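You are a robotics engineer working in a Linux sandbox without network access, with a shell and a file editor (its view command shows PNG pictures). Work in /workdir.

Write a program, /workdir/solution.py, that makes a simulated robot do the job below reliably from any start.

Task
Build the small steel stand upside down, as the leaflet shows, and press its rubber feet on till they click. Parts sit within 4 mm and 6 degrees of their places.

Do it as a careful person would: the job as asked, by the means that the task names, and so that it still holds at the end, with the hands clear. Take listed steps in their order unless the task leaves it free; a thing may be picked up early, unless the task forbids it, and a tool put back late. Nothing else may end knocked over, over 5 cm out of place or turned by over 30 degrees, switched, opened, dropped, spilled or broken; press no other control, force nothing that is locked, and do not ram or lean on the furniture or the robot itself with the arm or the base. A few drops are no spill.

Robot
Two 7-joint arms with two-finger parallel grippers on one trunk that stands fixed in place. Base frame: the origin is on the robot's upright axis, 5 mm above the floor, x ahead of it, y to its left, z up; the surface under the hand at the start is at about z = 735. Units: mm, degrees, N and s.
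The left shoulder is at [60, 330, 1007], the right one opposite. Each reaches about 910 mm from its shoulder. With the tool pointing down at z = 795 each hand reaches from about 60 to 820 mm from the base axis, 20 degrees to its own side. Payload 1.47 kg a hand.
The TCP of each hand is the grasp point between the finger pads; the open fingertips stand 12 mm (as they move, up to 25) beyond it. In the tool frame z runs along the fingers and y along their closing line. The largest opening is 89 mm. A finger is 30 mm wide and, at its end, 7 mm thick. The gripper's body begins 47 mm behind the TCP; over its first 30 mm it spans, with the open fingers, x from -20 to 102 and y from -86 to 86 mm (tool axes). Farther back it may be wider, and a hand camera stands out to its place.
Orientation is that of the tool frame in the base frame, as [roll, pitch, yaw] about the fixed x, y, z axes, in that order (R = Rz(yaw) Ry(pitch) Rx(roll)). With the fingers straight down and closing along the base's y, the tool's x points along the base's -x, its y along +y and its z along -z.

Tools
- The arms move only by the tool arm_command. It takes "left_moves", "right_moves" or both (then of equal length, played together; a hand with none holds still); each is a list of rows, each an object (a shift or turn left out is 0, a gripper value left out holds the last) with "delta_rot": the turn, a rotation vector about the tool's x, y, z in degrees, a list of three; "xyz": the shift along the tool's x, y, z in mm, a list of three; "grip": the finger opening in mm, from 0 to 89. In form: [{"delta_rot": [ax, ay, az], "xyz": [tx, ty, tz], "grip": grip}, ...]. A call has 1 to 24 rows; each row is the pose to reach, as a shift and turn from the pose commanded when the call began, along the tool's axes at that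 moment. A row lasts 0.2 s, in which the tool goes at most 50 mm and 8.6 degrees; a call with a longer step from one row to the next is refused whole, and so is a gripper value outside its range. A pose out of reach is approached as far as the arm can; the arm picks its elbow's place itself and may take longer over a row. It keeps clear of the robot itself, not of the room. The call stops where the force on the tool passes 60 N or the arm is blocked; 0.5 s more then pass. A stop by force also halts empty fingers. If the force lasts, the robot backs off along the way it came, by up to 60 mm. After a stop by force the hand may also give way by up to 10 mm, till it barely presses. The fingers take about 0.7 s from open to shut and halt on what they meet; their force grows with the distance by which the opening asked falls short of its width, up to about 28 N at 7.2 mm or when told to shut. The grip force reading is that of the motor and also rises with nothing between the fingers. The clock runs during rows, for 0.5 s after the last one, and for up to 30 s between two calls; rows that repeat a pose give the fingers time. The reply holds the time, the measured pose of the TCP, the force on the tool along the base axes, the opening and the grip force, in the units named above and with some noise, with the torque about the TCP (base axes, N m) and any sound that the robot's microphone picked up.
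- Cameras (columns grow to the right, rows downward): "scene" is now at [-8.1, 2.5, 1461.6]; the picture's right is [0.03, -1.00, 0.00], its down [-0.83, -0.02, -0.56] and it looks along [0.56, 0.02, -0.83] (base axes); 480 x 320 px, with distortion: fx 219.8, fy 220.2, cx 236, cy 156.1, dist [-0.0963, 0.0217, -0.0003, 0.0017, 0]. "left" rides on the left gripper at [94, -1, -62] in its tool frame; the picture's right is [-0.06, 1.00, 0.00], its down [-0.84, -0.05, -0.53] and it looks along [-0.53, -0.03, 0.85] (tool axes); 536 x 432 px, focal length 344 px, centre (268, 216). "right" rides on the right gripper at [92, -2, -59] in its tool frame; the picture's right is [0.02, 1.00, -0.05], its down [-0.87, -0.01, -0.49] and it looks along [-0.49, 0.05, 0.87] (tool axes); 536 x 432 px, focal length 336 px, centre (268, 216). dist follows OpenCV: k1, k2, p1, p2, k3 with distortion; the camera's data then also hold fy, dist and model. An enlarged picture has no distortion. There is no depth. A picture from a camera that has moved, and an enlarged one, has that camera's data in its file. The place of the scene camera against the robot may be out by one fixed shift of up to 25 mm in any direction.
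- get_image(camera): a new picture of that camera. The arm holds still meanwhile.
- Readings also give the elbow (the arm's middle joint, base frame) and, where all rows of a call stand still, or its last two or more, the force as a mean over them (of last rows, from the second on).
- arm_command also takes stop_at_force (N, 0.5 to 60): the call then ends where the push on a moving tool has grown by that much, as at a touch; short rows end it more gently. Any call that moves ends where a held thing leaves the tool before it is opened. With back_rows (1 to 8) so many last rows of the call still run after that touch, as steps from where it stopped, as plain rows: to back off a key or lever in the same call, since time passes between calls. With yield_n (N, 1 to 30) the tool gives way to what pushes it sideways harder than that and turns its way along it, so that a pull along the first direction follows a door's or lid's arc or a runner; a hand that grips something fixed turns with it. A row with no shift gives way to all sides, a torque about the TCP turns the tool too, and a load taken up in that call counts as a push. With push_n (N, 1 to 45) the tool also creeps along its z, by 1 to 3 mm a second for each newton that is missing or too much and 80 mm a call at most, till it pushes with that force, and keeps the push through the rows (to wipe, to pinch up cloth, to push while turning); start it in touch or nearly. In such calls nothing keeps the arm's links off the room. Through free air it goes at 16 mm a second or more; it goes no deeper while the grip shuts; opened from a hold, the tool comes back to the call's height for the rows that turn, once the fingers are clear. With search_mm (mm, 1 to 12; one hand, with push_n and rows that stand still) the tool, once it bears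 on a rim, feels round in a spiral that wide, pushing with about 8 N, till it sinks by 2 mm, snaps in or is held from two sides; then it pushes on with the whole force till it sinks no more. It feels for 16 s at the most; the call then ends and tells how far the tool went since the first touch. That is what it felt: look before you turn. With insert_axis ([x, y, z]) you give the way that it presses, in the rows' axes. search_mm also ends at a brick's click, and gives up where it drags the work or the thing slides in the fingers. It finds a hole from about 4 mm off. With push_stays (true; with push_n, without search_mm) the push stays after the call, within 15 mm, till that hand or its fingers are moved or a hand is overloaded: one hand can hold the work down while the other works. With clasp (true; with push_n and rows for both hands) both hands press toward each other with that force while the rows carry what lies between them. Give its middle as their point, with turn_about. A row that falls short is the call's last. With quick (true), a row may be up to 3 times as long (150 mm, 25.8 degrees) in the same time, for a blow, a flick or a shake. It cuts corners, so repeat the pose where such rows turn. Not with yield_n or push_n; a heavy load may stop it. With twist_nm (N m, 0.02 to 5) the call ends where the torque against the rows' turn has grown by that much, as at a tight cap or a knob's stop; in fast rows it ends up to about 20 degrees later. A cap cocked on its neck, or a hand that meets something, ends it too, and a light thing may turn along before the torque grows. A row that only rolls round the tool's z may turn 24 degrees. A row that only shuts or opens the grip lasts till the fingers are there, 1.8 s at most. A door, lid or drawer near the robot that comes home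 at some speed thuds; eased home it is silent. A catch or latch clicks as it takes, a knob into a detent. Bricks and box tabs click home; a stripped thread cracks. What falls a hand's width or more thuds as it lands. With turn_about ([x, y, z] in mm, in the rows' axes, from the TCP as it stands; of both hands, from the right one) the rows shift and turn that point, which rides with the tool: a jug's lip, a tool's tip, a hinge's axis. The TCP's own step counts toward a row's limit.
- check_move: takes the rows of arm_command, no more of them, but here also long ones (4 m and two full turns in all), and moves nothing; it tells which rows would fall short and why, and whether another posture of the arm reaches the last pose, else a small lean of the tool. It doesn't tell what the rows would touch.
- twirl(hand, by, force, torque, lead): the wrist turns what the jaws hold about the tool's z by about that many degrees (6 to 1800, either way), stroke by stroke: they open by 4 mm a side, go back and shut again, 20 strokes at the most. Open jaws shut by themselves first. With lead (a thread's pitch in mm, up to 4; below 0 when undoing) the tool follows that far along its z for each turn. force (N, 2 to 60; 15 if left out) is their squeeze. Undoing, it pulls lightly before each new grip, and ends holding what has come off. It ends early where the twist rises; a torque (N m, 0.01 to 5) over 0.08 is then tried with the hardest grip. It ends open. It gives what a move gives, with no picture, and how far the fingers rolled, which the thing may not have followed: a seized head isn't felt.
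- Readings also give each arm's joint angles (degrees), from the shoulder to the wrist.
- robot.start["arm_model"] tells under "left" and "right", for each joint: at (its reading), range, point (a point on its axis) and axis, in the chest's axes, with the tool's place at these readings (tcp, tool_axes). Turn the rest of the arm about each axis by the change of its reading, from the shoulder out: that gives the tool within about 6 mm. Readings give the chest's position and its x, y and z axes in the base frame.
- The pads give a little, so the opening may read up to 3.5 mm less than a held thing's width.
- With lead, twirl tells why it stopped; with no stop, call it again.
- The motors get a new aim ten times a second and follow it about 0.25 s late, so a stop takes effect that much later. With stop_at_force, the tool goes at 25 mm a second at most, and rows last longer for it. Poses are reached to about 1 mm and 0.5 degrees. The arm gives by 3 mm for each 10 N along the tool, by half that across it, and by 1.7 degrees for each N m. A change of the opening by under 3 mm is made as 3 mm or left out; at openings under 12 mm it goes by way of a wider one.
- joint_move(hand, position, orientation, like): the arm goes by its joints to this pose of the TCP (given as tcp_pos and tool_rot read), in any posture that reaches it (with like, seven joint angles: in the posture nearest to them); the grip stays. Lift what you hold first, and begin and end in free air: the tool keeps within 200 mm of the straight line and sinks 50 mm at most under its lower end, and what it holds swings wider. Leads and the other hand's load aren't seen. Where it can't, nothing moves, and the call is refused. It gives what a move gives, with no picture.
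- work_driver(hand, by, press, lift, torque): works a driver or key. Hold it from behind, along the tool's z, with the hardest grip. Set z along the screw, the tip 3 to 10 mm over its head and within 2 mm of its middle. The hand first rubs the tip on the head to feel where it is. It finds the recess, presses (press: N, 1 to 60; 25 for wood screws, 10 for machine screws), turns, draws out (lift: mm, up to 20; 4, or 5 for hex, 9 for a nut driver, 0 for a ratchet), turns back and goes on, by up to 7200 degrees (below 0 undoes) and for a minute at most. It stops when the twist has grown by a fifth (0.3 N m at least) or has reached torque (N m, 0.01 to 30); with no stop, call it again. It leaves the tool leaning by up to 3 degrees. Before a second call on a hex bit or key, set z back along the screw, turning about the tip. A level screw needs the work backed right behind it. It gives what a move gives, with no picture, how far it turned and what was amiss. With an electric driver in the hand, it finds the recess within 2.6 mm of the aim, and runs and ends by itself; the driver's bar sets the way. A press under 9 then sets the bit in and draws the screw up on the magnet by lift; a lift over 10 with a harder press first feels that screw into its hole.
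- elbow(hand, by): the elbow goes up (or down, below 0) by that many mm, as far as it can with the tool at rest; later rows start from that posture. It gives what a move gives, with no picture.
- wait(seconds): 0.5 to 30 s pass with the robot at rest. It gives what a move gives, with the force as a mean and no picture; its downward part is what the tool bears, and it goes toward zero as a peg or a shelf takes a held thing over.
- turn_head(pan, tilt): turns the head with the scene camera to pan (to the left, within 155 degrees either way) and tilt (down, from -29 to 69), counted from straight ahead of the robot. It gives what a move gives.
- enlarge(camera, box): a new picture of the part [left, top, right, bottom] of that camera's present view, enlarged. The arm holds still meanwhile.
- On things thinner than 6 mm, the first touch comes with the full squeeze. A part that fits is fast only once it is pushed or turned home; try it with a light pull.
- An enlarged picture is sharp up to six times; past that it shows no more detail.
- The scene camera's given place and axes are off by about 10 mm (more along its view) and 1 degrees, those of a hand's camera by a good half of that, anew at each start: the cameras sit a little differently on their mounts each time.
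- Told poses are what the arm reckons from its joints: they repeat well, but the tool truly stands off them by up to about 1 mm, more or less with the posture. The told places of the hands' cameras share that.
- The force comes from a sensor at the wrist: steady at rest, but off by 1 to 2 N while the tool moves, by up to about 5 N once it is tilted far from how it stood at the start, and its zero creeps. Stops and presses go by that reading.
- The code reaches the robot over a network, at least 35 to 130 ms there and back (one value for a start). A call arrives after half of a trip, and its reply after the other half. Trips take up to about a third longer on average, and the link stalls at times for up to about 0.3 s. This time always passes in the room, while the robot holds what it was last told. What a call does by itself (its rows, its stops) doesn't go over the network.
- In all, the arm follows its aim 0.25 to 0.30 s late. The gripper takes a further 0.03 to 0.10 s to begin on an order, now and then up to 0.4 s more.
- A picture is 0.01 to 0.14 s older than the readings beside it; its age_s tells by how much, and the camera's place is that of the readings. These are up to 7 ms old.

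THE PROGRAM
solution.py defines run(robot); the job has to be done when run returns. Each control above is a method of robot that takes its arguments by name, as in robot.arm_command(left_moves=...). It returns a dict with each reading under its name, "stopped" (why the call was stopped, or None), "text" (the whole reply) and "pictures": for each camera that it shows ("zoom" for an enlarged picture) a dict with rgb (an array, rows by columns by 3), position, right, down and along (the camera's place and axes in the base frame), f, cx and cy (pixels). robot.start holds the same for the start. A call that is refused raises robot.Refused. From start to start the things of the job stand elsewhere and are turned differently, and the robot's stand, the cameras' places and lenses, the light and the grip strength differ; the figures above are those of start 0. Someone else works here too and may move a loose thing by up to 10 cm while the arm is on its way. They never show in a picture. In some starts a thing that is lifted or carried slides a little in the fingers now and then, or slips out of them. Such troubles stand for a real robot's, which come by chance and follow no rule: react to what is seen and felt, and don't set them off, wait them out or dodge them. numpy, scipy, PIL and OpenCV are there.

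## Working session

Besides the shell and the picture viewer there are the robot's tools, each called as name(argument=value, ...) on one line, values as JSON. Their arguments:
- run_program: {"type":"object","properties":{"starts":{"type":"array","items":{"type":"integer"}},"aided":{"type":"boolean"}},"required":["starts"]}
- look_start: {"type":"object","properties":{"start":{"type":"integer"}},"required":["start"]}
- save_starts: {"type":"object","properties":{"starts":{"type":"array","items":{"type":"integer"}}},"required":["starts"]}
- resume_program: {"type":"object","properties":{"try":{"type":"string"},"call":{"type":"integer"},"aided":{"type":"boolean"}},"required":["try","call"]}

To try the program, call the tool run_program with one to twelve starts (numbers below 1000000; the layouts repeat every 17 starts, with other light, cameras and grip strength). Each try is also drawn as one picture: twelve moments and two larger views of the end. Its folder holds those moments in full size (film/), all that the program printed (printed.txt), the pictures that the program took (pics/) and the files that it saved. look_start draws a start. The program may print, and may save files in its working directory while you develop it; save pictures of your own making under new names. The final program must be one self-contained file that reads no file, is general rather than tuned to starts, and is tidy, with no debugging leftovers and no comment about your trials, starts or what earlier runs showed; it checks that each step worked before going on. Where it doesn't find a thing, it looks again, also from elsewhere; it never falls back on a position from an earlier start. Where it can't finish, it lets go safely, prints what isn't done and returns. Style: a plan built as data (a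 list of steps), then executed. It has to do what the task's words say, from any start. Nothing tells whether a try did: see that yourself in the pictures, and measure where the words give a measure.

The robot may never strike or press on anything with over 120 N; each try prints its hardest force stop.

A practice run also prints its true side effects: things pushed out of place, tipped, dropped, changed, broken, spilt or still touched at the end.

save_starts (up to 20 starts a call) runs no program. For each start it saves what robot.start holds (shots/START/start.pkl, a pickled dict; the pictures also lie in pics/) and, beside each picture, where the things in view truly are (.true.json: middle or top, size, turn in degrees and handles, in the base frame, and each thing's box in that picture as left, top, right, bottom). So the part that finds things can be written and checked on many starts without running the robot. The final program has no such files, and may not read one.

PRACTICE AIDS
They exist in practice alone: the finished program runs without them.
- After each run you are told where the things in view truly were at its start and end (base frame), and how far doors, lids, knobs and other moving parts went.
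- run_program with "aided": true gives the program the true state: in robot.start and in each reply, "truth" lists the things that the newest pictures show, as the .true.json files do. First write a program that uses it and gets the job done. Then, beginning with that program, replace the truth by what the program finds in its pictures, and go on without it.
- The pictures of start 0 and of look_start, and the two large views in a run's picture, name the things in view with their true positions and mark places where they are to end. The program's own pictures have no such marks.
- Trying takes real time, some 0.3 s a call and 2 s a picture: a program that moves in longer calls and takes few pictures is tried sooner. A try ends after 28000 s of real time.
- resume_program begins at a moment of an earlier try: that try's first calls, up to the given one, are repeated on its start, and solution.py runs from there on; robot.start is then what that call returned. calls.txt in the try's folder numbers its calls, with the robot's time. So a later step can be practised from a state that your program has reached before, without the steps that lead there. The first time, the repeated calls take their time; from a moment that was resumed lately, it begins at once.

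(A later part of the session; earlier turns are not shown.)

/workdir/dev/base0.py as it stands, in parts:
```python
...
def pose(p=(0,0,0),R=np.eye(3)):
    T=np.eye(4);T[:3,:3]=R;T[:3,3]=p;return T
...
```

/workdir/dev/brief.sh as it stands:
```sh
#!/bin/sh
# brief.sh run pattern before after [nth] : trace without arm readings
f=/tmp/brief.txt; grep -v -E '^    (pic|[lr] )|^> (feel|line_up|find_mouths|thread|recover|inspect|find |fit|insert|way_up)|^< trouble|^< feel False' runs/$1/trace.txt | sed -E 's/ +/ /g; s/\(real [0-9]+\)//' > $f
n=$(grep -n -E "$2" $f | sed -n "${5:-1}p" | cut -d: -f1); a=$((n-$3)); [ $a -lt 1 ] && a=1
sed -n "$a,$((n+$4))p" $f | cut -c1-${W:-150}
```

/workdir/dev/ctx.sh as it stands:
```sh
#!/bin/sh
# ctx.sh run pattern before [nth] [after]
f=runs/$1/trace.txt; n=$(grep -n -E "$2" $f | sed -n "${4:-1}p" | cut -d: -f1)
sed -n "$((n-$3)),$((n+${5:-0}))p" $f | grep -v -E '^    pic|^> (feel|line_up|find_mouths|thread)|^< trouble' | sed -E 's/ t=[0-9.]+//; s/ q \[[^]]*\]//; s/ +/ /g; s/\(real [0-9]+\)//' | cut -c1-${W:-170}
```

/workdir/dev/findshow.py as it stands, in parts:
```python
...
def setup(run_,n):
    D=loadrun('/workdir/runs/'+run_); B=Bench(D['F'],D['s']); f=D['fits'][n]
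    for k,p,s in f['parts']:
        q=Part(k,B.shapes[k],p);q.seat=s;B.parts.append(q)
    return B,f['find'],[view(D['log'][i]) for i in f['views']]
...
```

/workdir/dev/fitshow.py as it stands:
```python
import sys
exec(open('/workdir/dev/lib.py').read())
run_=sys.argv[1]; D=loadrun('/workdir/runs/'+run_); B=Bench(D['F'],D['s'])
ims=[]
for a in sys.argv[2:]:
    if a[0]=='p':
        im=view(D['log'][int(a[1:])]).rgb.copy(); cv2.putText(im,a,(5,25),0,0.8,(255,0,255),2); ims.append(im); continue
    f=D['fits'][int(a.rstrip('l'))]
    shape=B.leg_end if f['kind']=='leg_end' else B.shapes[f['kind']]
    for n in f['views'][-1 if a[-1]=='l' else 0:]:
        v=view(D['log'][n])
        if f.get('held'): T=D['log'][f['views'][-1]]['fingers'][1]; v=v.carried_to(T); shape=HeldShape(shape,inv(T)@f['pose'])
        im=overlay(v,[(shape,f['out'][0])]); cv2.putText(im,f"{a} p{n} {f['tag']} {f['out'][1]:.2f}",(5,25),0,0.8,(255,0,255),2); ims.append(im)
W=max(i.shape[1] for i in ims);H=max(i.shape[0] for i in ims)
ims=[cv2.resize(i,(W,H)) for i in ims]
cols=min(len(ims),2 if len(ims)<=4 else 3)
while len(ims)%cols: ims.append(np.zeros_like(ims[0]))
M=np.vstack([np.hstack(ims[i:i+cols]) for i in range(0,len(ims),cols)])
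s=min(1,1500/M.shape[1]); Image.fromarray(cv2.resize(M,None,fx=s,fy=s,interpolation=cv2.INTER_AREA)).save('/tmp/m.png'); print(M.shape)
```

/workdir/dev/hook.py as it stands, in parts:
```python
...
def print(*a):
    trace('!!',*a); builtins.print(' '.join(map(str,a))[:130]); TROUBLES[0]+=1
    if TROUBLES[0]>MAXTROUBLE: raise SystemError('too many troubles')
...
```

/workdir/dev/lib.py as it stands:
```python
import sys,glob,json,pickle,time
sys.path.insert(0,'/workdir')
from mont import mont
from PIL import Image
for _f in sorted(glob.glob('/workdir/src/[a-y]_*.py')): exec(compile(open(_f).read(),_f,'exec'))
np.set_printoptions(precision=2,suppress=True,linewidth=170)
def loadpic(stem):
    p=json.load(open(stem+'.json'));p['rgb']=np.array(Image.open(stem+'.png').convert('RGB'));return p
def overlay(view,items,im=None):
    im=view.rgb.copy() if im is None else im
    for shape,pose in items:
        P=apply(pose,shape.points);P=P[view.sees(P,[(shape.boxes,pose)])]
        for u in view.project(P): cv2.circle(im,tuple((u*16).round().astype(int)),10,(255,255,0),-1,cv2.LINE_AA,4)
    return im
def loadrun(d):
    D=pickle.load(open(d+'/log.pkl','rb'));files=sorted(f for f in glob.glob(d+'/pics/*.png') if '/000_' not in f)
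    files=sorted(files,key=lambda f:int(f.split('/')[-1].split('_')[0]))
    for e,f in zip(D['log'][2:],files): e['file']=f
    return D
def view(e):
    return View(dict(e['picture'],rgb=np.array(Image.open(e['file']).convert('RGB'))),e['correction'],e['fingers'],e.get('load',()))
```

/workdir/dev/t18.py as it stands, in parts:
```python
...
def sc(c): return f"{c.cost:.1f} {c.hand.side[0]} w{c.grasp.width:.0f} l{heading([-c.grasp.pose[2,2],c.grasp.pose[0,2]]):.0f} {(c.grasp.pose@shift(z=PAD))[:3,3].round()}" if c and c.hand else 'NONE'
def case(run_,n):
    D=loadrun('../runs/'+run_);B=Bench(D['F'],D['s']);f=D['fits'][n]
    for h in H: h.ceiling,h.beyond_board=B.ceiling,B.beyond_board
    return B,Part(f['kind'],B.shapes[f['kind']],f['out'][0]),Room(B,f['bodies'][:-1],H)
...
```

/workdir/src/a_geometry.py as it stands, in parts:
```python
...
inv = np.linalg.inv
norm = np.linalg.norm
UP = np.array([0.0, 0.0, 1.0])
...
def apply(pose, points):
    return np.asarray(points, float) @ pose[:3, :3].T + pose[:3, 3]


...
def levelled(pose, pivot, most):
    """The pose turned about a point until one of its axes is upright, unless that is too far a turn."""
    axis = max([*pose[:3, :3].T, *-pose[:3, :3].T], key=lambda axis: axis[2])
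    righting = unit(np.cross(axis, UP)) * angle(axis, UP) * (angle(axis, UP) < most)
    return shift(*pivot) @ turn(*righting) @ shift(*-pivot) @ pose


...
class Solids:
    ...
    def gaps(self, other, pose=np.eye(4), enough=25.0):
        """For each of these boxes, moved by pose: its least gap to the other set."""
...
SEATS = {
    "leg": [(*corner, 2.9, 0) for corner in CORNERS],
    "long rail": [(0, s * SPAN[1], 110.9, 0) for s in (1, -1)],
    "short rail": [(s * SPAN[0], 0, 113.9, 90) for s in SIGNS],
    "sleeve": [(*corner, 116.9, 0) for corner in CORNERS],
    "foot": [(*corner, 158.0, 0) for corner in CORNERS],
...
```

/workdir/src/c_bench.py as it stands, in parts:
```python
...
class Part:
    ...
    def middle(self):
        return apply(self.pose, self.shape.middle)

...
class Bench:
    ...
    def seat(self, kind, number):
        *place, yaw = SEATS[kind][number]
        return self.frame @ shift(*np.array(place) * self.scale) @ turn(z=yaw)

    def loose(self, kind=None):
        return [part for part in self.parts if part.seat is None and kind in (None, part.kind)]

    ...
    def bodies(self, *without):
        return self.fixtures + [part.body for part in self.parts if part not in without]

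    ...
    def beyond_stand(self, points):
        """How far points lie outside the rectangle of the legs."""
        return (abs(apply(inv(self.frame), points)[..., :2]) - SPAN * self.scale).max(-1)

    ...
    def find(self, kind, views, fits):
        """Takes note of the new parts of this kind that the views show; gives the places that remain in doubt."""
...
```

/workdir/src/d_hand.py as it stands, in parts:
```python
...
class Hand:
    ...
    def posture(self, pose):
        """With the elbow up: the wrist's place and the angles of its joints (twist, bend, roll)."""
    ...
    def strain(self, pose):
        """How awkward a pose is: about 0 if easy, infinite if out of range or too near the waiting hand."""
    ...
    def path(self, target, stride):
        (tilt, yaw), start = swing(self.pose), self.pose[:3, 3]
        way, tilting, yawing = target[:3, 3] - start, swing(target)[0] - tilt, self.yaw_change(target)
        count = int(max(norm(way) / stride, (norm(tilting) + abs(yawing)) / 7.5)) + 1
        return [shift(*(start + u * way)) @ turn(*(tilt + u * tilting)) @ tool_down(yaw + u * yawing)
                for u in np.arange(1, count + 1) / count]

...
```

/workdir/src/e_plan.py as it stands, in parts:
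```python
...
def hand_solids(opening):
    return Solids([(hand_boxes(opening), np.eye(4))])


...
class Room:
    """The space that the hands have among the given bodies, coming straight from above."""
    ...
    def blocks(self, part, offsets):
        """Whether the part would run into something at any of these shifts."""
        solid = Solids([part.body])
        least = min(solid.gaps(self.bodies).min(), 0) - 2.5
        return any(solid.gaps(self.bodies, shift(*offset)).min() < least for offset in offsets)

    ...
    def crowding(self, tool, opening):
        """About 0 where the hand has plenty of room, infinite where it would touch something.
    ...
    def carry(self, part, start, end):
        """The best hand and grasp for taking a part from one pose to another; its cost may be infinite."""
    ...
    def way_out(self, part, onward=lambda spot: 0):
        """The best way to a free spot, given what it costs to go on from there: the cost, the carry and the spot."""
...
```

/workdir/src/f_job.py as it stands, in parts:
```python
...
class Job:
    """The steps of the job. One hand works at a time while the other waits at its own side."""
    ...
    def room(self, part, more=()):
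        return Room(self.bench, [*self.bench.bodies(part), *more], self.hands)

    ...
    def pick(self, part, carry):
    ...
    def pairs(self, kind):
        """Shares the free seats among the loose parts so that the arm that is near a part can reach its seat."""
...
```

```bash
cd /workdir && cat src/a_geometry.py
```

```text
"""Builds the small steel stand upside down and presses its rubber feet on.

Every part is a known set of boxes. Its pose is found by laying the edges of those boxes on
the edges in the hand cameras' pictures, and every grasp is checked against the same boxes.
Poses are 4 x 4 matrices in the base frame; units are mm, degrees and N.
"""
import contextlib
import copy
import functools
import itertools
import operator
from collections import namedtuple

import cv2
import numpy as np
from scipy.optimize import linear_sum_assignment
from scipy.spatial.transform import Rotation

first, second = operator.itemgetter(0), operator.itemgetter(1)
inv = np.linalg.inv
norm = np.linalg.norm
UP = np.array([0.0, 0.0, 1.0])
SIGNS = (-1, 1)


# ---------------------------------------------------------------------------- geometry

def unit(v):
    return v / np.maximum(norm(v, axis=-1, keepdims=True), 1e-9)


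def shift(x=0.0, y=0.0, z=0.0):
    pose = np.eye(4)
    pose[:3, 3] = x, y, z
    return pose


def turn(x=0.0, y=0.0, z=0.0):
    """The pose that turns by a rotation vector."""
    return nudge(np.array([0.0, 0.0, 0.0, x, y, z]))


def nudge(six):
    """Poses from rows of three shifts and a rotation vector."""
    poses = np.tile(np.eye(4), six.shape[:-1] + (1, 1))
    poses[..., :3, :3] = Rotation.from_rotvec(six[..., 3:6], degrees=True).as_matrix()
    poses[..., :3, 3] = six[..., :3]
    return poses


def turn_of(pose):
    return Rotation.from_matrix(pose[:3, :3]).as_rotvec(degrees=True)


def placed(pose, point):
    """The same orientation at another point."""
    return shift(*(point - pose[:3, 3])) @ pose


def apply(pose, points):
    return np.asarray(points, float) @ pose[:3, :3].T + pose[:3, 3]


def heading(v):
    return np.degrees(np.arctan2(v[1], v[0]))


def angle(a, b):
    return np.degrees(np.arccos(np.clip(unit(a) @ unit(b), -1, 1)))


def levelled(pose, pivot, most):
    """The pose turned about a point until one of its axes is upright, unless that is too far a turn."""
    axis = max([*pose[:3, :3].T, *-pose[:3, :3].T], key=lambda axis: axis[2])
    righting = unit(np.cross(axis, UP)) * angle(axis, UP) * (angle(axis, UP) < most)
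    return shift(*pivot) @ turn(*righting) @ shift(*-pivot) @ pose


def tool_down(yaw, lean=0.0):
    """Fingers down with the camera toward yaw; a lean above 0 lifts the camera's side."""
    return turn(z=yaw) @ turn(y=-lean) @ turn(x=180)


def box(x0, x1, y0, y1, z0, z1):
    return [[min(x0, x1), min(y0, y1), z0], [max(x0, x1), max(y0, y1), z1]]


def block(half_x, half_y, z0, z1, x=0.0, y=0.0):
    return box(x - half_x, x + half_x, y - half_y, y + half_y, z0, z1)


def ring(outer, inner, z0, z1, x=0.0, y=0.0):
    """Four walls; outer and inner are half widths, as one number or as an x, y pair."""
    (ox, oy), (ix, iy) = np.broadcast_to(outer, 2), np.broadcast_to(inner, 2)
    return ([box(x + s * ix, x + s * ox, y - oy, y + oy, z0, z1) for s in SIGNS]
            + [box(x - ix, x + ix, y + s * iy, y + s * oy, z0, z1) for s in SIGNS])


def corners(boxes):
    ends = np.array(list(itertools.product((0, 1), repeat=3)))
    return np.where(ends, boxes[:, None, 1], boxes[:, None, 0])


def screened(boxes, points, eye):
    """Which points the boxes hide from the eye."""
    ray = (eye - points + 1e-9)[:, None]
    a, b = ((boxes[:, end] - points[:, None]) / ray for end in (0, 1))
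    enter = np.maximum(np.minimum(a, b).max(-1), 0)
    leave = np.minimum(np.maximum(a, b).min(-1), 1)
    return (leave > enter + 1e-4).any(1)


class Solids:
    """Boxes at their poses, for finding how much room there is between two such sets."""

    def __init__(self, bodies):
        self.middle = np.vstack([apply(pose, boxes.mean(1)) for boxes, pose in bodies])
        self.half = np.vstack([(boxes[:, 1] - boxes[:, 0]) / 2 for boxes, _ in bodies])
        self.axes = np.vstack([[pose[:3, :3].T] * len(boxes) for boxes, pose in bodies])

    def gaps(self, other, pose=np.eye(4), enough=25.0):
        """For each of these boxes, moved by pose: its least gap to the other set."""
        middle, axes = apply(pose, self.middle), self.axes @ pose[:3, :3].T
        apart = other.middle - middle[:, None]
        span = (abs(axes) * self.half[..., None]).sum(1)[:, None]
        span = span + (abs(other.axes) * other.half[..., None]).sum(1)
        i, j = np.nonzero((abs(apart) - span).max(-1) < enough)
        a, b = axes[i], other.axes[j]
        across = np.cross(a[:, :, None], b[:, None]).reshape(-1, 9, 3)
        lines = np.concatenate([a, b, unit(across + 1e-6)], 1).transpose(0, 2, 1)
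        gap = (abs(apart[i, j][:, None] @ lines) - self.half[i][:, None] @ abs(a @ lines)
               - other.half[j][:, None] @ abs(b @ lines))
        gaps = np.full(len(middle), enough)
        np.minimum.at(gaps, i, gap.max(-1)[:, 0])
        return gaps


class Shape:
    """A rigid body made of boxes, with points along its outer edges (those above a given height)."""

    SIGHT_LINES = unit(np.array([v for v in itertools.product((-3, -1.4, -0.4, 0.4, 1.4, 3), repeat=3)
                                 if max(map(abs, v)) == 3]))

    def __init__(self, boxes, spacing, above=-np.inf):
        self.boxes = np.array(boxes, float)
        self.hull = np.array([[self.boxes[:, 0].min(0), self.boxes[:, 1].max(0)]])
        self.middle = self.hull[0].mean(0)
        self.size = self.hull[0, 1] - self.hull[0, 0]
        self.radius = norm(self.size) / 2
        self.flip = shift(*self.middle) @ turn(x=180) @ shift(*-self.middle)
        points, ways = [], []
        for (low, high), axis in itertools.product(self.boxes, range(3)):
            way, u, v = np.roll(np.eye(3), -axis, 0)
            count = max(1, round((high - low)[axis] / spacing))
            line = np.outer((np.arange(count) + 0.5) / count, way)
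            for corner in (0, u, v, u + v):
                edge = low + (line + corner) * (high - low)
                filled = sum(self.holds(edge + 0.02 * (s * u + t * v)) for s in SIGNS for t in SIGNS)
                edge = edge[(filled == 1) & (edge[:, 2] > above)]
                points += list(edge)
                ways += [way] * len(edge)
        self.points, self.ways = np.array(points), np.array(ways)

    def sketch(self):
        """A few of the points that are often in view, their ways, and along which sight lines they show."""
        shown = np.array([~screened(self.boxes, self.points, self.middle + 1000 * line)
                          for line in self.SIGHT_LINES])
        often = np.flatnonzero(shown.mean(0) > 0.25)
        few = often[np.linspace(0, len(often) - 1, 72).astype(int)]
        return self.points[few], self.ways[few], shown[:, few]

    @staticmethod
    def support(hits, tries):
        """The share of points that found an edge, less the best direction, which any straight line may fit."""
        weaker = np.argsort(hits / (tries + 5))[:2]
        return hits[weaker].sum() / (tries[weaker].sum() + 8)

    def holds(self, points):
        within = (points[:, None] > self.boxes[:, 0]) & (points[:, None] < self.boxes[:, 1])
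        return within.all(-1).any(-1).astype(int)


# ---------------------------------------------------------------------------- the kit
# Sizes at scale 1; the kit's own scale is measured on the frame. A part's origin is the middle
# of its underside as it sits in the upside-down stand.

SPAN = np.array([112.0, 82.0])
CORNERS = [SPAN * (sx, sy) for sy in (1, -1) for sx in SIGNS]
SOCKET_TOP, RAIL_TOP, LEG_TOP = 39.8, 124.0, 173.0
BOARD = block(430, 190, -12, 0)
HOLDERS = [wall for s in SIGNS for y in (50, 130) for wall in ring(17, 12.5, 0, 25, s * 315, y)]
CHOCKS = [block(17.5, 17.5, 0, 8, *(corner + 11 * np.sign(corner))) for corner in CORNERS]


def rail_boxes(reach):
    boxes = [block(reach - 16, 16, 0, 3)]
    for s in SIGNS:
        boxes += ring(16, 10.87, 0, 3, x=s * reach)
        boxes.append(box(30 - reach, reach - 30, s * 13.6, s * 16, 3, 13.8))
    return boxes


KIT = {
    "frame": (ring(SPAN + 15.55, SPAN + 13.0, 0, 24.8) + ring(SPAN + 13.0, SPAN - 13.5, 0, 2.9)
              + [wall for c in CORNERS for wall in ring(13.05, 11.75, 2.9, SOCKET_TOP, *c)]),
    "leg": ring(10, 8.6, 0, 170) + ring(14, 10, 105, 108),
    "long rail": rail_boxes(SPAN[0]),
    "short rail": rail_boxes(SPAN[1]),
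    "sleeve": ring(13.1, 11.5, 0, 1.4) + ring(13.1, 10.5, 1.4, 39.9) + ring(13.1, 11.5, 39.9, 41.3),
    "foot": ring(14, 11.4, 0, 14.2) + [block(13.5, 13.5, 14.2, 14.7), block(13.95, 13.95, 14.7, 20.0)],
}
COLOUR = {"leg": "blue", "long rail": "blue", "short rail": "red", "foot": "black", "sleeve": "grey"}
SEATS = {
    "leg": [(*corner, 2.9, 0) for corner in CORNERS],
    "long rail": [(0, s * SPAN[1], 110.9, 0) for s in (1, -1)],
    "short rail": [(s * SPAN[0], 0, 113.9, 90) for s in SIGNS],
    "sleeve": [(*corner, 116.9, 0) for corner in CORNERS],
    "foot": [(*corner, 158.0, 0) for corner in CORNERS],
}


def stances_of(kind):
    """How a part can rest: as it sits in the stand or, unless it is flat, on its side."""
    return [np.eye(4)] if "rail" in kind else [np.eye(4), turn(y=90)]
```

```bash
cd /workdir/dev && cat > t22.py <<'E'
from t18 import *
B,kind,V=setup('028_start99',10)
for h in H: h.ceiling,h.beyond_board=B.ceiling,B.beyond_board
p=[q for q in B.loose('foot') if q.middle[0]>700][0]
print(p.pose, apply(inv(B.frame),p.middle))
stand=[]
for k in ['leg','long rail','short rail','sleeve']:
    R=Room(B,B.bodies(p)+stand,H)
    print('before',k,[sc(R.carry(p,p.pose,B.seat('foot',n))) for n in range(4)], sc(R.way_out(p)[1]))
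    stand+=[(B.shapes[k].boxes,B.seat(k,n)) for n in range(len(SEATS[k]))]
R=Room(B,B.bodies(p)+stand,H)
print('all',[sc(R.carry(p,p.pose,B.seat('foot',n))) for n in range(4)])
E
python3 t22.py; cd ..; grep -n -E "inspect foot|pick foot|> free|^!!" -A0 runs/028_start99/trace.txt | cut -c1-160 | head -30; grep -n -E "< inspect \[72[12]" runs/028_start99/trace.txt | head
```

```text
[[  0.96   0.26  -0.01 721.98]
 [ -0.26   0.96   0.    52.75]
 [  0.01   0.     1.   753.06]
 [  0.     0.     0.     1.  ]] [-132.81  138.56    9.97]
before leg ['0.4 l w28 l15 [ 0.  0. 19.]', '1.4 r w28 l30 [ 9.  0. 21.]', '0.4 l w28 l15 [ 0.  0. 19.]', '0.9 l w28 l15 [ 0.  0. 19.]'] 0.7 l w28 l15 [ 0.  0. 19.]
before long rail ['2.1 l w28 l15 [-9.  0. 22.]', '3.5 l w28 l30 [ 0.  0. 24.]', '2.1 l w28 l-15 [ 9.  0. 22.]', '2.6 l w28 l15 [-9.  0. 22.]'] 2.1 l w28 l-15 [ 9.  0. 22.]
before short rail ['2.4 l w28 l30 [ 0.  0. 24.]', '3.5 l w28 l30 [ 0.  0. 24.]', '2.3 l w28 l30 [ 0.  0. 24.]', '2.7 l w28 l30 [ 0.  0. 24.]'] 2.4 l w28 l-15 [ 9.  0. 22.]
before sleeve ['2.4 l w28 l30 [ 0.  0. 24.]', '3.5 l w28 l30 [ 0.  0. 24.]', '2.3 l w28 l30 [ 0.  0. 24.]', '2.7 l w28 l30 [ 0.  0. 24.]'] 2.4 l w28 l-15 [ 9.  0. 22.]
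all ['2.4 l w28 l30 [ 0.  0. 24.]', '3.5 l w28 l30 [ 0.  0. 24.]', '2.3 l w28 l30 [ 0.  0. 24.]', '2.7 l w28 l30 [ 0.  0. 24.]']
1110:> inspect foot [721.85  52.77 763.01] (real 1341)
--
1124:  FIT 110 inspect foot sup 0.82 d [ 0.69 -0.08 -1.68] [0.61 0.68 0.09] pics [175, 176, 177]
--
1126:> free  (real 1388)
--
1211:!! fit foot 1: the sleeve slipped out of the fingers
--
1531:> inspect foot [561.22 235.92 760.74] (real 2028)
--
1544:  FIT 157 inspect foot sup 0.85 d [-0.29 -0.05  0.48] [-0.13  0.91  0.34] pics [240, 241, 242]
--
1550:> pick foot cost 0.0 left w28 lean 0 [ 0.  0. 28.] open 48/42 (real 2051)
--
1555:  FIT 158 pick foot sup 0.83 d [0.38 0.75 0.24] [-0.    0.01 -0.06] pics [245]
--
1609:> inspect foot [ 580.24 -480.68  761.64] (real 2121)
--
1624:  FIT 166 inspect foot sup 0.78 d [-0.59  0.48  0.4 ] [ 0.08 -0.74  0.42] pics [251, 252, 253]
--
1631:> pick foot cost 0.0 right w28 lean 0 [ 0.  0. 28.] open 48/42 (real 2148)
--
1636:  FIT 167 pick foot sup 0.83 d [-0.01  0.14 -0.  ] [-0.01 -0.    0.01] pics [256]
--
1684:> inspect foot [ 404.68 -431.45  762.14] (real 2212)
--
1698:  FIT 175 inspect foot sup 0.80 d [-0.66  0.21 -0.23] [ 0.07 -1.72  0.25] pics [262, 263, 264]
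--
1704:> pick foot cost 0.1 right w28 lean -15 [ 3.  0. 32.] open 48/42 (real 2234)
--
1125:< inspect [722.54  52.69 761.33] [722.5  52.7 751.4] z[0. 0. 1.] yaw -15.1
1771:< inspect [722.27  52.96 761.44] [722.3  53.  751.5] z[0. 0. 1.] yaw -14.8
3044:< inspect [722.35  52.41 761.61] [722.4  52.4 751.7] z[0. 0. 1.] yaw -15.2
3616:< inspect [722.66  52.47 761.28] [722.7  52.5 751.3] z[ 0. -0.  1.] yaw -15.2
4966:< inspect [722.26  52.91 761.27] [722.3  52.9 751.3] z[0. 0. 1.] yaw -15.1
6281:< inspect [722.34  53.02 761.43] [722.3  53.  751.5] z[-0. -0.  1.] yaw -14.9
7010:< inspect [722.33  52.13 760.97] [722.3  52.1 751. ] z[0. 0. 1.] yaw -15.2
7919:< inspect [722.24  52.4  761.61] [722.2  52.4 751.7] z[-0. -0.  1.] yaw -15.2
```

```bash
cd /workdir/dev && cat >> t22.py <<'E'
c=R.carry(p,p.pose,B.seat('foot',0));print(c.pick.cost,c.place.cost,c.grasp.cost,c.pick.opening)
B2,p2,R2=case('028_start99',110)
p2.pose=levelled(p2.pose,p2.middle,5)
for RR,pp in (R,p),(R2,p2),(R,p2),(R2,p):
    tool=pp.pose@c.pick.likeness@c.pick.tool
    print(c.hand.strain(tool),RR.crowding(tool,c.pick.opening),c.hand.posture(tool)[1:],norm(c.hand.posture(tool)[0]-c.hand.shoulder))
    print(hand_solids(c.pick.opening).gaps(RR.things,tool).round(),hand_solids(c.pick.opening).gaps(RR.ground,tool).round(), RR.blocks(pp,np.outer((8,16,24,32),UP)))
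    print([sc(RR.carry(pp,pp.pose,B.seat('foot',n))) for n in range(4)])
E
python3 t22.py | tail -14
```

```text
all ['2.4 l w28 l30 [ 0.  0. 24.]', '3.5 l w28 l30 [ 0.  0. 24.]', '2.3 l w28 l30 [ 0.  0. 24.]', '2.7 l w28 l30 [ 0.  0. 24.]']
1.8397352328279504 0.1854664315827944 0.37 48
1.1585484309678182 0.681186801860132 (np.float64(31.987174536651686), np.float64(70.23214647683614), np.float64(-104.05656793349499)) 634.905693430464
[25.  3. 25.  3. 25. 15. 25. 25. 25. 24. 25. 25. 15. 25.] [ 9.  8. 20. 19. 25. 25. 25. 25. 25. 25. 25. 25. 25. 25.] False
['2.4 l w28 l30 [ 0.  0. 24.]', '3.5 l w28 l30 [ 0.  0. 24.]', '2.3 l w28 l30 [ 0.  0. 24.]', '2.7 l w28 l30 [ 0.  0. 24.]']
inf 1.1128320848399247 (np.float64(31.706842032328723), np.float64(71.95675976404644), np.float64(-103.0179424668138)) 638.26343552397
[25.  2. 25.  4. 25. 14. 25. 24. 24. 24. 25. 25. 17. 25.] [ 7.  7. 18. 18. 25. 25. 25. 25. 25. 25. 25. 25. 25. 25.] False
['NONE', 'NONE', 'NONE', 'NONE']
inf 1.1128320848399247 (np.float64(31.706842032328723), np.float64(71.95675976404644), np.float64(-103.0179424668138)) 638.26343552397
[25.  2. 25.  4. 25. 15. 25. 25. 25. 24. 25. 24. 17. 25.] [ 7.  7. 18. 18. 25. 25. 25. 25. 25. 25. 25. 25. 25. 25.] False
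['NONE', 'NONE', 'NONE', 'NONE']
1.1585484309678182 0.681186801860132 (np.float64(31.987174536651686), np.float64(70.23214647683614), np.float64(-104.05656793349499)) 634.905693430464
[25.  3. 25.  3. 25. 14. 25. 24. 24. 23. 25. 25. 16. 25.] [ 9.  8. 20. 19. 25. 25. 25. 25. 25. 25. 25. 25. 25. 25.] False
['2.3 l w28 l-30 [ 0.  0. 24.]', '3.5 l w28 l30 [ 0.  0. 24.]', '2.1 l w28 l-30 [ 0.  0. 24.]', '2.7 l w28 l-30 [ 0.  0. 24.]']
```

```bash
cd /workdir/dev && cat > t23.py <<'E'
from t18 import *
import glob,os
from multiprocessing import Pool
def one(run_):
    D=loadrun('../runs/'+run_);n=[i for i,f in enumerate(D['fits']) if f.get('find')=='sleeve'][0]
    B,kind,V=setup(run_,n);B.find(kind,V,B.plain_fits)
    for h in H: h.ceiling,h.beyond_board=B.ceiling,B.beyond_board
    J=Job.__new__(Job);J.hands=H;J.hand=H[0];J.bench=B;stand=[];out=run_+': '
    for kind,seats in SEATS.items():
        for part,number in J.pairs(kind) if stand else ():
            seat=B.seat(kind,number);now,later=(J.room(part,more).carry(part,part.pose,seat).cost for more in ((),stand))
            if later>now+0.3: out+=f"[{kind} {B.beyond_stand(part.middle):.0f}mm {now:.1f}->{later:.1f}] "
        stand+=[(B.shapes[kind].boxes,B.seat(kind,k)) for k in range(len(seats))]
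    return out
with Pool(4) as P:
    for o in P.imap(one,[os.path.basename(r) for r in sorted(glob.glob('../runs/02[3678]_*'))]): print(o,flush=True)
E
nproc; timeout 560 python3 t23.py
```

```text
2
023_start57: [long rail 65mm 0.0->0.5] [short rail 56mm 0.7->inf] [short rail 150mm 0.8->1.2] [sleeve 127mm 1.0->1.4] [sleeve 189mm 0.4->1.0] [sleeve 289mm 0.3->0.7] [sleeve 348mm 2.9->4.4] [foot 68mm 0.3->1.3] 
023_start60: [long rail 133mm 3.1->3.6] [long rail 69mm 0.1->0.5] [short rail 58mm 1.9->5.9] [sleeve 342mm 0.5->0.9] [sleeve 271mm 2.0->2.5] [sleeve 274mm 0.2->0.7] [sleeve 242mm 1.0->1.3] 
023_start62: [sleeve 259mm 0.6->1.1] [sleeve 42mm 0.2->1.8] [sleeve 101mm 0.4->0.9] [sleeve 113mm 0.2->0.8] 
023_start64: [sleeve 329mm 0.4->0.9] [sleeve 252mm 0.4->0.8] [sleeve 103mm 0.6->1.1] [sleeve 247mm 1.1->1.4] [foot 66mm 0.1->0.5] [foot 95mm 0.4->0.8] 
026_start68: [short rail 93mm 0.7->1.3] [sleeve 211mm 0.6->1.1] [sleeve 78mm 0.2->0.6] [sleeve 125mm 0.3->0.8] [sleeve 90mm 0.3->1.3] 
026_start70: [long rail 62mm 0.4->0.9] [long rail 140mm 1.2->1.5] [sleeve 90mm 0.3->1.0] [sleeve 46mm 0.6->5.0] [sleeve 142mm 0.5->1.0] [sleeve 214mm 3.5->4.0] 
026_start72: [long rail 66mm 0.7->1.1] [sleeve 334mm 0.5->1.0] [sleeve 48mm 0.1->1.6] [sleeve 242mm 0.6->1.0] [sleeve 99mm 0.7->1.5] [foot 68mm 0.3->1.4] 
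026_start73: [short rail 71mm 0.4->2.7] [short rail 79mm 0.0->0.6] [sleeve 122mm 0.2->0.7] [sleeve 177mm 2.4->3.8] [sleeve 279mm 0.9->1.4] [sleeve 267mm 1.3->1.7] 
027_start86: [short rail 59mm 0.2->0.7] [sleeve 329mm 0.5->1.0] [sleeve 266mm 0.1->0.6] [sleeve 175mm 0.4->1.0] [sleeve 207mm 5.1->inf] [foot 81mm 0.4->0.7] 
027_start88: [long rail 61mm 1.1->1.5] [short rail 59mm 0.9->2.2] [sleeve 72mm 0.2->1.8] [sleeve 130mm 0.1->0.6] [sleeve 276mm 0.2->0.7] [sleeve 63mm 0.0->1.0] [foot 140mm 1.8->3.2] 
027_start89: [long rail 66mm 0.8->1.2] [sleeve 48mm 0.1->1.6] [sleeve 335mm 0.5->1.0] [sleeve 98mm 0.6->1.6] [sleeve 242mm 0.6->1.0] [foot 69mm 0.3->1.4] 
027_start92: [long rail 119mm 1.9->2.3] [sleeve 341mm 1.0->1.6] [sleeve 123mm 0.5->1.1] [sleeve 107mm 0.3->0.9] [sleeve 161mm 5.1->inf] [foot 71mm 0.2->0.7] [foot 316mm 3.0->5.5] 
027_start93: [short rail 151mm 1.8->2.5] [sleeve 149mm 0.3->0.7] [sleeve 265mm 0.5->1.0] [sleeve 244mm 1.0->1.5] [sleeve 98mm 0.5->1.6] [foot 39mm 0.7->1.3] [foot 329mm 3.5->6.5] 
027_start95: [short rail 100mm 1.6->2.6] [sleeve 52mm 0.2->2.1] [sleeve 94mm 0.2->0.8] [sleeve 198mm 3.2->3.7] [foot 107mm 0.6->1.2] 
028_start100: [long rail 58mm 0.9->1.4] [short rail 79mm 1.6->2.0] [sleeve 337mm 0.6->1.1] [sleeve 47mm 0.0->1.3] [sleeve 180mm 0.1->0.6] [foot 66mm 0.3->1.5] [foot 83mm 0.5->inf] 
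028_start101: [sleeve 258mm 0.3->0.8] [sleeve 302mm 0.3->0.8] [sleeve 141mm 0.3->0.8] [sleeve 243mm 1.2->1.7] [foot 57mm 0.3->1.8] [foot 45mm 0.3->0.9] 
028_start85: [short rail 94mm 0.7->1.3] [sleeve 125mm 0.3->0.8] [sleeve 212mm 0.6->1.2] [sleeve 76mm 0.1->0.6] [sleeve 90mm 0.3->1.3] 
028_start94: [long rail 69mm 0.1->0.5] [long rail 133mm 3.1->3.6] [short rail 58mm 1.9->6.0] [sleeve 343mm 0.5->1.0] [sleeve 274mm 0.3->0.7] [sleeve 242mm 1.0->1.3] [sleeve 271mm 2.0->2.5] 
028_start97: [long rail 68mm 0.2->1.0] [short rail 81mm 0.5->1.2] [sleeve 150mm 0.2->0.7] [sleeve 132mm 0.8->1.3] [sleeve 293mm 0.4->0.9] [sleeve 238mm 0.3->0.8] 
028_start99: [long rail 68mm 0.6->1.0] [long rail 135mm 2.4->3.1] [short rail 63mm 0.5->3.2] [sleeve 59mm 0.2->0.9] [sleeve 115mm 0.1->0.6] [sleeve 168mm 0.2->0.7] [sleeve 265mm 1.4->1.8] [foot 57mm 0.4->2.4] 
```

```bash
cd /workdir && dev/ctx.sh 028_start85 "did not close" 22 2 0; echo ------; dev/brief.sh 028_start94 "would not go on" 48 14
```

```text
< inspect [441.28 178.39 752.8 ] [441.3 178.4 746.3] z[-0. -0. 1.] yaw 14.7
 l #325 [521.7 -56.2 981.2] tilt [-0.2 0.7] yaw -69.0 d572 ey260 F [0.2 0. 0.1] o 84.7 
 l #326 [ 513.1 -107.4 979.9] tilt [-0.3 -0. ] yaw -83.5 d595 ey230 F [0. 0.1 0.1] o 84.7 
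 l #328 [606. -90.7 988.3] tilt [-3.6 -4.4] yaw -83.3 d629 ey214 F [ 0.2 -0.1 -0.1] o 84.7 
 l #330 [488.8 103.5 979.6] tilt [ 0. -0.2] yaw -83.1 d463 ey309 F [ 0.1 -0.1 0.2] o 84.7 
 l #332 [580.9 119. 987.5] tilt [ 0.1 -0.1] yaw -83.3 d536 ey326 F [ 0.4 0.1 -0.2] o 84.7 
> pick long rail cost 0.4 left w30 lean 0 [21. 0. 27.] open 50/44 
 l #334 [487.1 170.6 981.4] tilt [ 0.1 -0.1] yaw -6.4 d439 ey307 F [0.4 0.1 0. ] o 84.7 
 l #335 [462.5 183. 979.9] tilt [0.1 0. ] yaw 14.7 d416 ey300 F [0.1 0. 0.1] o 84.7 
 l #336 [462.6 182.9 979.9] tilt [0.1 0.1] yaw 14.6 d416 ey300 F [ 0.2 -0.1 0. ] o 50.0 
 l #337 [460.8 183.3 817.9] tilt [0.1 0.1] yaw 14.6 d356 ey321 F [-0.2 0. 0.1] o 50.0 
 FIT 45 pick long rail sup 0.89 d [-0.37 -0.58 -0.21] [ 0. -0. -0.15] pics [92]
 l #339 [461.7 183.2 773.2] tilt [0.1 0.1] yaw 14.7 d353 ey327 F [ 0.2 -0.1 -0.2] o 50.0 
< feel False [0.24 0.06 0.15] [0.07 0.12 0.16]
 l #340 [461.7 183.2 773.3] tilt [-0.2 0.1] yaw 14.6 d352 ey328 F [ 0.2 -0.1 0.1] o 0.0 
------
 FIT 55 find_mouths leg_end sup 0.92 d [-0.18 0.13 -0.03] [ 0.03 0.02 -0.07] pics [101, 102, 103, 104]
 FIT 56 find_mouths leg_end sup 0.93 d [ 0.06 -0.05 -0.22] [ 0. -0.02 -0.02] pics [101, 102, 103, 104]
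< find_mouths [-0.05 0.43 58.49] [ 0.33 0.85 58.25]
 FIT 57 insert long rail sup 0.57 d [ 2.79 0.28 -0.09] [-0.21 -6.41 -0.35] pics [105, 106]
 FIT 58 find_mouths leg_end sup 0.79 d [ 0.01 0.01 -0.03] [-0.05 -0.02 0. ] pics [101, 102, 103, 104, 105, 106]
 FIT 59 find_mouths leg_end sup 0.93 d [-0. -0. -0.02] [ 0. -0. -0.] pics [101, 102, 103, 104, 105, 106]
< find_mouths [-0.04 0.43 58.46] [ 0.33 0.85 58.23]
< line_up [[-0.15, -0.1, -0.8], [0.48, -0.18, 0.14]]
< thread long rail False
 FIT 60 find_mouths leg_end sup 0.88 d [ 0. -0.06 0.04] [0.03 0.02 0.01] pics [107, 108, 109, 110]
 FIT 61 find_mouths leg_end sup 0.90 d [0.01 0.2 0.15] [-0.07 -0. 0.03] pics [107, 108, 109, 110]
< find_mouths [-0.05 0.38 58.5 ] [ 0.53 0.82 58.38]
 FIT 62 insert long rail sup 0.62 d [3.5 0.16 0.97] [-0.15 -0.21 -0.09] pics [111, 112]
 FIT 63 find_mouths leg_end sup 0.75 d [-0. -0. 0.] [0.01 0.01 0.01] pics [107, 108, 109, 110, 111, 112]
 FIT 64 find_mouths leg_end sup 0.90 d [0. 0. 0.02] [-0.02 -0. 0. ] pics [107, 108, 109, 110, 111, 112]
< find_mouths [-0.05 0.37 58.5 ] [ 0.53 0.82 58.4 ]
< line_up [[0.2, -0.38, 0.83], [-0.11, -0.35, 0.33]]
< thread long rail False
 FIT 65 find_mouths leg_end sup 0.90 d [0.06 0.01 0.02] [ 0. 0.02 -0.03] pics [113, 114, 115, 116]
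 FIT 66 find_mouths leg_end sup 0.91 d [-0.16 -0.21 0.23] [-0.06 0.02 -0. ] pics [113, 114, 115, 116]
< find_mouths [ 0.01 0.38 58.52] [ 0.33 1. 58.63]
 FIT 67 insert long rail sup 0.61 d [ 0.9 -0.06 0.54] [-0.1 0.22 -0.06] pics [117, 118]
 FIT 68 find_mouths leg_end sup 0.90 d [0. 0. 0.] [-0. 0.01 -0. ] pics [113, 114, 115, 116, 117, 118]
 FIT 69 find_mouths leg_end sup 0.91 d [-0. -0.01 0.02] [-0.02 0.01 0. ] pics [113, 114, 115, 116, 117, 118]
< find_mouths [ 0.01 0.38 58.53] [ 0.33 1. 58.65]
< line_up [[0.05, 0.79, -0.67], [1.01, 0.71, -0.15]]
< line_up [[-1.26, 0.67, 0.38], [0.4, 0.56, 0.6]]
< thread long rail False
 FIT 70 find_mouths leg_end sup 0.89 d [-0.07 0.02 0.22] [ 0.02 0.15 -0.02] pics [119, 120, 121, 122]
 FIT 71 find_mouths leg_end sup 0.90 d [-0.03 0.17 -0.25] [ 0.09 -0. -0.02] pics [119, 120, 121, 122]
< find_mouths [-0.05 0.41 58.74] [ 0.49 1.02 58.41]
 FIT 72 insert long rail sup 0.62 d [-0.07 -0.16 0.23] [-0.11 0.22 0.06] pics [123, 124]
 FIT 73 find_mouths leg_end sup 0.89 d [-0.01 -0. 0.03] [0.01 0.04 0. ] pics [119, 120, 121, 122, 123, 124]
 FIT 74 find_mouths leg_end sup 0.90 d [-0. 0.01 -0.03] [ 0.03 0. -0. ] pics [119, 120, 121, 122, 123, 124]
< find_mouths [-0.06 0.41 58.77] [ 0.5 1.02 58.38]
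< line_up [[0.12, -0.12, -0.24], [0.41, -0.14, -0.18]]
< thread long rail False
 FIT 75 find_mouths leg_end sup 0.90 d [ 0.16 -0.18 -0.25] [-0.04 -0.12 0.01] pics [125, 126, 127, 128]
 FIT 76 find_mouths leg_end sup 0.90 d [ 0.24 -0.07 0.14] [ 0.09 -0.08 -0. ] pics [125, 126, 127, 128]
< find_mouths [ 0.09 0.22 58.52] [ 0.42 0.79 58.51]
 FIT 77 insert long rail sup 0.61 d [-0.23 -0.11 -0.74] [-0.05 -0.58 -0.07] pics [129, 130]
 FIT 78 find_mouths leg_end sup 0.90 d [ 0.01 -0. -0.03] [-0.02 -0.03 -0. ] pics [125, 126, 127, 128, 129, 130]
 FIT 79 find_mouths leg_end sup 0.90 d [0. 0. 0.02] [ 0.02 -0.03 0. ] pics [125, 126, 127, 128, 129, 130]
< find_mouths [ 0.09 0.21 58.49] [ 0.42 0.78 58.53]
< line_up [[-0.61, 0.38, -0.58], [0.15, 0.3, 0.14]]
< line_up [[-0.9, -0.44, -0.05], [-0.87, -0.44, 0.36]]
 FIT 80 thread long rail sup 0.64 d [-0.95 -0.32 1.77] [-0.25 2.18 0.32] pics [131]
< thread long rail False
!! fit long rail 1: the long rail would not go on
> set_down [475. 208.7 759.9] z[0. 0. 1.] yaw -93.3 
 FIT 81 set_down long rail sup 0.62 d [ 0.4 0.08 -0.14] [-0.17 -0.12 0.05] pics [132, 133]
< feel True [ 0.36 -0.66 6.13] [ 0.15 -0.07 -0.03]
> forget long rail [475.44 208.09 767.53] 
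< find long rail plain_fits [627. 198. 767.]t0 [473. 154. 767.]t0
!! fit long rail 1: a part was not where it had been
 FIT 83 inspect long rail sup 0.81 d [-0.09 -0.37 -0.54] [-0.05 -0.51 -0.01] pics [139, 140, 141]
< inspect [472.43 154.1 766.38] [472.4 154.1 759.9] z[ 0. -0. 1.] yaw -93.0
> pick long rail cost 0.5 left w30 lean 10 [18. 0. 29.] open 50/44 
 FIT 84 pick long rail sup 0.83 d [ 0.11 0.05 -0.51] [-0. -0. -0.04] pics [146]
< way_up [array([ 0., 0., 35.])]
 FIT 85 find_mouths leg_end sup 0.92 d [-0.03 0.11 0.01] [ 0. -0.05 -0.01] pics [142, 143, 144, 145]
 FIT 86 find_mouths leg_end sup 0.92 d [ 0.09 -0.13 -0.18] [-0.06 0.09 0.01] pics [142, 143, 144, 145]
< find_mouths [ 0.06 0.32 58.5 ] [ 0.29 0.71 58.35]
```

```bash
cd /workdir && n=$(grep -n "FIT 55 " runs/028_start94/trace.txt | cut -d: -f1); m=$(grep -n "would not go on" runs/028_start94/trace.txt | head -1 | cut -d: -f1); sed -n "$((n-22)),${m}p" runs/028_start94/trace.txt | grep -v -E '^    pic|^> (feel|line_up|find_mouths|thread)|find_mouths|^< trouble' | sed -E 's/ t=[0-9.]+//; s/ q \[[^]]*\]//; s/ +/ /g; s/\(real [0-9]+\)//' | awk '{ if ($1=="l" || $1=="r") { z=$0; sub(/^[^]]* /,"",z); } print }' | cut -c1-140 | grep -v -E ' (99|100|101)[0-9]\.[0-9]? ?\] tilt' | head -80; python3 dev/fitshow.py 028_start94 57 62 80
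```

```text
 l #346 [523.4 -52.5 959.4] tilt [-8.4 0.3] yaw -93.4 d539 ey230 F [-0.1 -0.4 -1.9] o 29.9 
< line_up [[0.14, -0.07, -0.56], [0.4, -0.08, -0.72]]
 l #347 [523.5 -53.1 954.1] tilt [-9.3 0.2] yaw -93.6 d535 ey231 F [-0.3 0.3 2.2] o 29.9 
< feel False [ 0.44 -0.65 2.57] [-0.94 0.02 -0.23]
< thread long rail False
 l #348 [523.1 -52.5 964. ] tilt [-8.4 0.1] yaw -93.5 d540 ey231 F [-0.1 -0.2 -2. ] o 29.9 
< feel False [-0.4 0.6 -2.57] [ 0.9 -0.06 0.1 ]
 l #359 [524.1 -50.8 986.5] tilt [-8.1 -0. ] yaw -93.5 d548 ey230 F [ 0. -0.3 -1.9] o 29.9 
 l #361 [522.5 -50.7 970.7] tilt [-8.5 0.1] yaw -93.0 d540 ey230 F [ 0. -0.1 -1.9] o 29.9 
 FIT 57 insert long rail sup 0.57 d [ 2.79 0.28 -0.09] [-0.21 -6.41 -0.35] pics [105, 106]
 l #363 [523.7 -45.9 958.6] tilt [-14.5 0.3] yaw -93.9 d519 ey242 F [ 0.5 -0.2 -1.7] o 29.9 
< line_up [[-0.15, -0.1, -0.8], [0.48, -0.18, 0.14]]
 l #364 [523.5 -45.5 952. ] tilt [-15.2 0.5] yaw -93.9 d515 ey242 F [ 0.2 -0.1 0.7] o 29.9 
< feel False [-0.1 0.14 1.51] [-0.44 0.09 -0.2 ]
< thread long rail False
 l #365 [524. -45.8 963.5] tilt [-14.8 0.5] yaw -93.9 d521 ey243 F [-0.1 -0.2 -2.1] o 29.9 
< feel False [ 0.5 -0.3 -1.57] [ 0.41 0.07 -0.03]
 l #376 [523.5 -46.5 984.5] tilt [-14.7 0.5] yaw -93.7 d529 ey244 F [-0.2 0.3 -1.6] o 29.9 
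 l #378 [523.7 -46.8 969.3] tilt [-14.7 0.5] yaw -93.7 d523 ey242 F [-0.2 -0.5 -1.8] o 29.9 
 FIT 62 insert long rail sup 0.62 d [3.5 0.16 0.97] [-0.15 -0.21 -0.09] pics [111, 112]
 l #380 [525.2 -43.7 959.6] tilt [-15.1 0.1] yaw -93.8 d517 ey243 F [-0.2 0. -2.1] o 29.9 
< line_up [[0.2, -0.38, 0.83], [-0.11, -0.35, 0.33]]
 l #381 [525.3 -43.5 951.9] tilt [-15.3 -0. ] yaw -93.9 d514 ey243 F [-0.2 -0.4 1.4] o 29.9 
< feel False [ 0.13 -0.1 1.4 ] [-0.35 -0.23 0.04]
< thread long rail False
 l #382 [525.4 -43.4 963.2] tilt [-14.7 -0.1] yaw -93.9 d519 ey244 F [-0.1 -0.2 -2.2] o 29.9 
< feel False [ 0.1 0.1 -2.01] [ 0.6 -0.04 0. ]
 l #393 [523.9 -42.8 986.3] tilt [-15. -0.] yaw -93.6 d525 ey245 F [-0.1 -0.2 -2.3] o 29.9 
 l #395 [524.2 -43.4 969.1] tilt [-14.8 0.2] yaw -94.1 d521 ey242 F [ 0.2 -0.2 -1.9] o 29.9 
 FIT 67 insert long rail sup 0.61 d [ 0.9 -0.06 0.54] [-0.1 0.22 -0.06] pics [117, 118]
 l #397 [522.4 -42.8 959. ] tilt [-14.7 0. ] yaw -93.6 d515 ey242 F [-0.1 -0.5 -1.8] o 29.9 
 l #398 [522.8 -41.4 965.9] tilt [-15. 0.4] yaw -94.1 d518 ey243 F [ 0. -0.1 -1.9] o 29.9 
 l #399 [523.2 -42.7 959.5] tilt [-14.6 -0.1] yaw -93.7 d515 ey242 F [-0.3 0. -2.2] o 29.9 
 l #400 [522.4 -42.1 969.4] tilt [-14.6 -0.1] yaw -93.7 d518 ey244 F [ 0.2 -0.7 -2.2] o 29.9 
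 l #401 [522.3 -42.2 958. ] tilt [-14.9 0.2] yaw -94.1 d514 ey242 F [ 0.1 -0.3 -1.9] o 29.9 
 l #402 [522.9 -42.7 968.2] tilt [-14.8 0. ] yaw -93.6 d519 ey243 F [ 0. -0.2 -1.8] o 29.9 
 l #403 [523.2 -41.6 958.9] tilt [-14.6 0.2] yaw -94.1 d516 ey242 F [ 0. -0.1 -2. ] o 29.9 
< line_up [[0.05, 0.79, -0.67], [1.01, 0.71, -0.15]]
 l #404 [522.4 -42.9 951.8] tilt [-15.2 0.3] yaw -93.6 d512 ey242 F [-0.5 -0.1 -0.1] o 29.9 
< feel False [-0.29 -0.62 0.97] [-0.44 0.27 0.19]
 l #405 [522.4 -40. 954.5] tilt [-16.6 -0.1] yaw -93.7 d507 ey246 F [-0.2 -0.8 -1.9] o 29.9 
 l #406 [523.3 -40.1 962.1] tilt [-17.2 0.4] yaw -94.2 d511 ey247 F [-0.1 -0.2 -2.2] o 29.9 
 l #407 [522.3 -40.5 955.1] tilt [-17. 0.2] yaw -93.7 d508 ey246 F [-0.2 -0.2 -1.9] o 29.9 
 l #408 [523.1 -41. 966. ] tilt [-17. 0.2] yaw -93.7 d512 ey248 F [ 0. -0.2 -1.9] o 29.9 
 l #409 [522. -40.3 955.3] tilt [-17. -0.1] yaw -93.8 d506 ey247 F [-0.1 -0.2 -1.7] o 29.9 
 l #410 [523.5 -40.3 962.9] tilt [-17.3 -0. ] yaw -93.7 d509 ey249 F [ 0.1 -0.1 -2. ] o 29.9 
 l #411 [522.5 -39.8 956. ] tilt [-17. 0.7] yaw -94.2 d509 ey247 F [-0.2 -0.2 -1.7] o 29.9 
< line_up [[-1.26, 0.67, 0.38], [0.4, 0.56, 0.6]]
 l #412 [523.1 -41. 948.3] tilt [-17.5 0.1] yaw -93.7 d505 ey246 F [-0.2 0. 1. ] o 29.9 
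< feel False [ 0.3 -0.63 1.28] [-0.45 -0.09 0.09]
< thread long rail False
 l #413 [523.1 -40.9 965.1] tilt [-16.9 0. ] yaw -93.7 d511 ey248 F [ 0.2 -0.2 -2.1] o 29.9 
< feel False [ 0. 0.1 -0.97] [ 0.6 -0.04 0. ]
 l #424 [523.6 -41.8 986. ] tilt [-14.6 0.1] yaw -93.9 d526 ey243 F [ 0. -0.1 -1.7] o 29.9 
 l #426 [524.4 -42.4 970. ] tilt [-14.6 0.1] yaw -93.9 d521 ey241 F [-0.3 0. -1.6] o 29.9 
 FIT 72 insert long rail sup 0.62 d [-0.07 -0.16 0.23] [-0.11 0.22 0.06] pics [123, 124]
 l #428 [523.2 -45.3 959.5] tilt [-14.7 0.1] yaw -93.9 d518 ey239 F [ 0. 0.1 -2. ] o 29.9 
 l #429 [523.5 -45. 966.2] tilt [-14.7 -0.4] yaw -93.4 d518 ey240 F [-0.1 -0.2 -2.1] o 29.9 
 l #430 [523.7 -45.1 959.5] tilt [-14.6 -0.3] yaw -93.9 d517 ey239 F [-0.1 -0.1 -2.1] o 29.9 
< line_up [[0.12, -0.12, -0.24], [0.41, -0.14, -0.18]]
 l #431 [523.6 -44.4 952.3] tilt [-15. 0.3] yaw -93.8 d515 ey238 F [-0.2 -0.1 0.1] o 29.9 
< feel False [0.02 0.57 1.09] [-0.46 0.36 -0.04]
< thread long rail False
 l #432 [523.6 -44.3 964.7] tilt [-14.7 0.3] yaw -93.8 d520 ey240 F [ 0.1 -0.5 -1.9] o 29.9 
< feel False [ 0. 0.1 -1.05] [ 0.3 -0.02 0. ]
 l #443 [523.8 -42. 986.2] tilt [-14.4 -0.3] yaw -93.5 d525 ey242 F [-0.1 -0.2 -1.9] o 29.9 
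 l #445 [523.3 -43.1 969.6] tilt [-14.2 -0.1] yaw -94.1 d521 ey239 F [ 0. -0.1 -1.6] o 29.9 
 FIT 77 insert long rail sup 0.61 d [-0.23 -0.11 -0.74] [-0.05 -0.58 -0.07] pics [129, 130]
 l #447 [524.4 -39.7 958.3] tilt [-15.3 -0. ] yaw -93.6 d513 ey241 F [-0.1 -0.4 -2. ] o 29.9 
 l #448 [524.2 -40.6 965.3] tilt [-15.1 0.1] yaw -94.1 d517 ey241 F [-0.2 -0.3 -1.7] o 29.9 
 l #449 [523.3 -39.9 959.5] tilt [-15. -0.] yaw -93.6 d514 ey241 F [-0.1 -0.1 -1.7] o 29.9 
 l #450 [524.1 -40.1 969.2] tilt [-15. -0.] yaw -93.6 d518 ey242 F [-0.1 -0.4 -2.1] o 29.9 
 l #451 [523.4 -40.3 958.9] tilt [-15.4 -0.2] yaw -94.1 d512 ey241 F [ 0.1 -0.3 -1.7] o 29.9 
 l #452 [524.6 -40.6 966.9] tilt [-15.2 -0.3] yaw -93.6 d516 ey242 F [ 0. -0.3 -1.7] o 29.9 
 l #453 [523.5 -40. 958.7] tilt [-14.9 -0.1] yaw -94.0 d513 ey241 F [ 0. -0.5 -1.6] o 29.9 
< line_up [[-0.61, 0.38, -0.58], [0.15, 0.3, 0.14]]
 l #454 [524. -40.2 951.6] tilt [-15.5 0. ] yaw -94.1 d511 ey240 F [ 0.1 -0.1 -0.5] o 29.9 
< feel False [0.19 0.05 1.15] [-0.4 0.04 -0.24]
 l #455 [523.3 -38.6 953.6] tilt [-17. 0.1] yaw -93.4 d507 ey244 F [ 0.1 0. -1.5] o 29.9 
 l #456 [524.3 -38. 960.8] tilt [-17.5 -0.1] yaw -93.9 d508 ey246 F [ 0.1 -0.4 -2.1] o 29.9 
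(864, 1608, 3)
```

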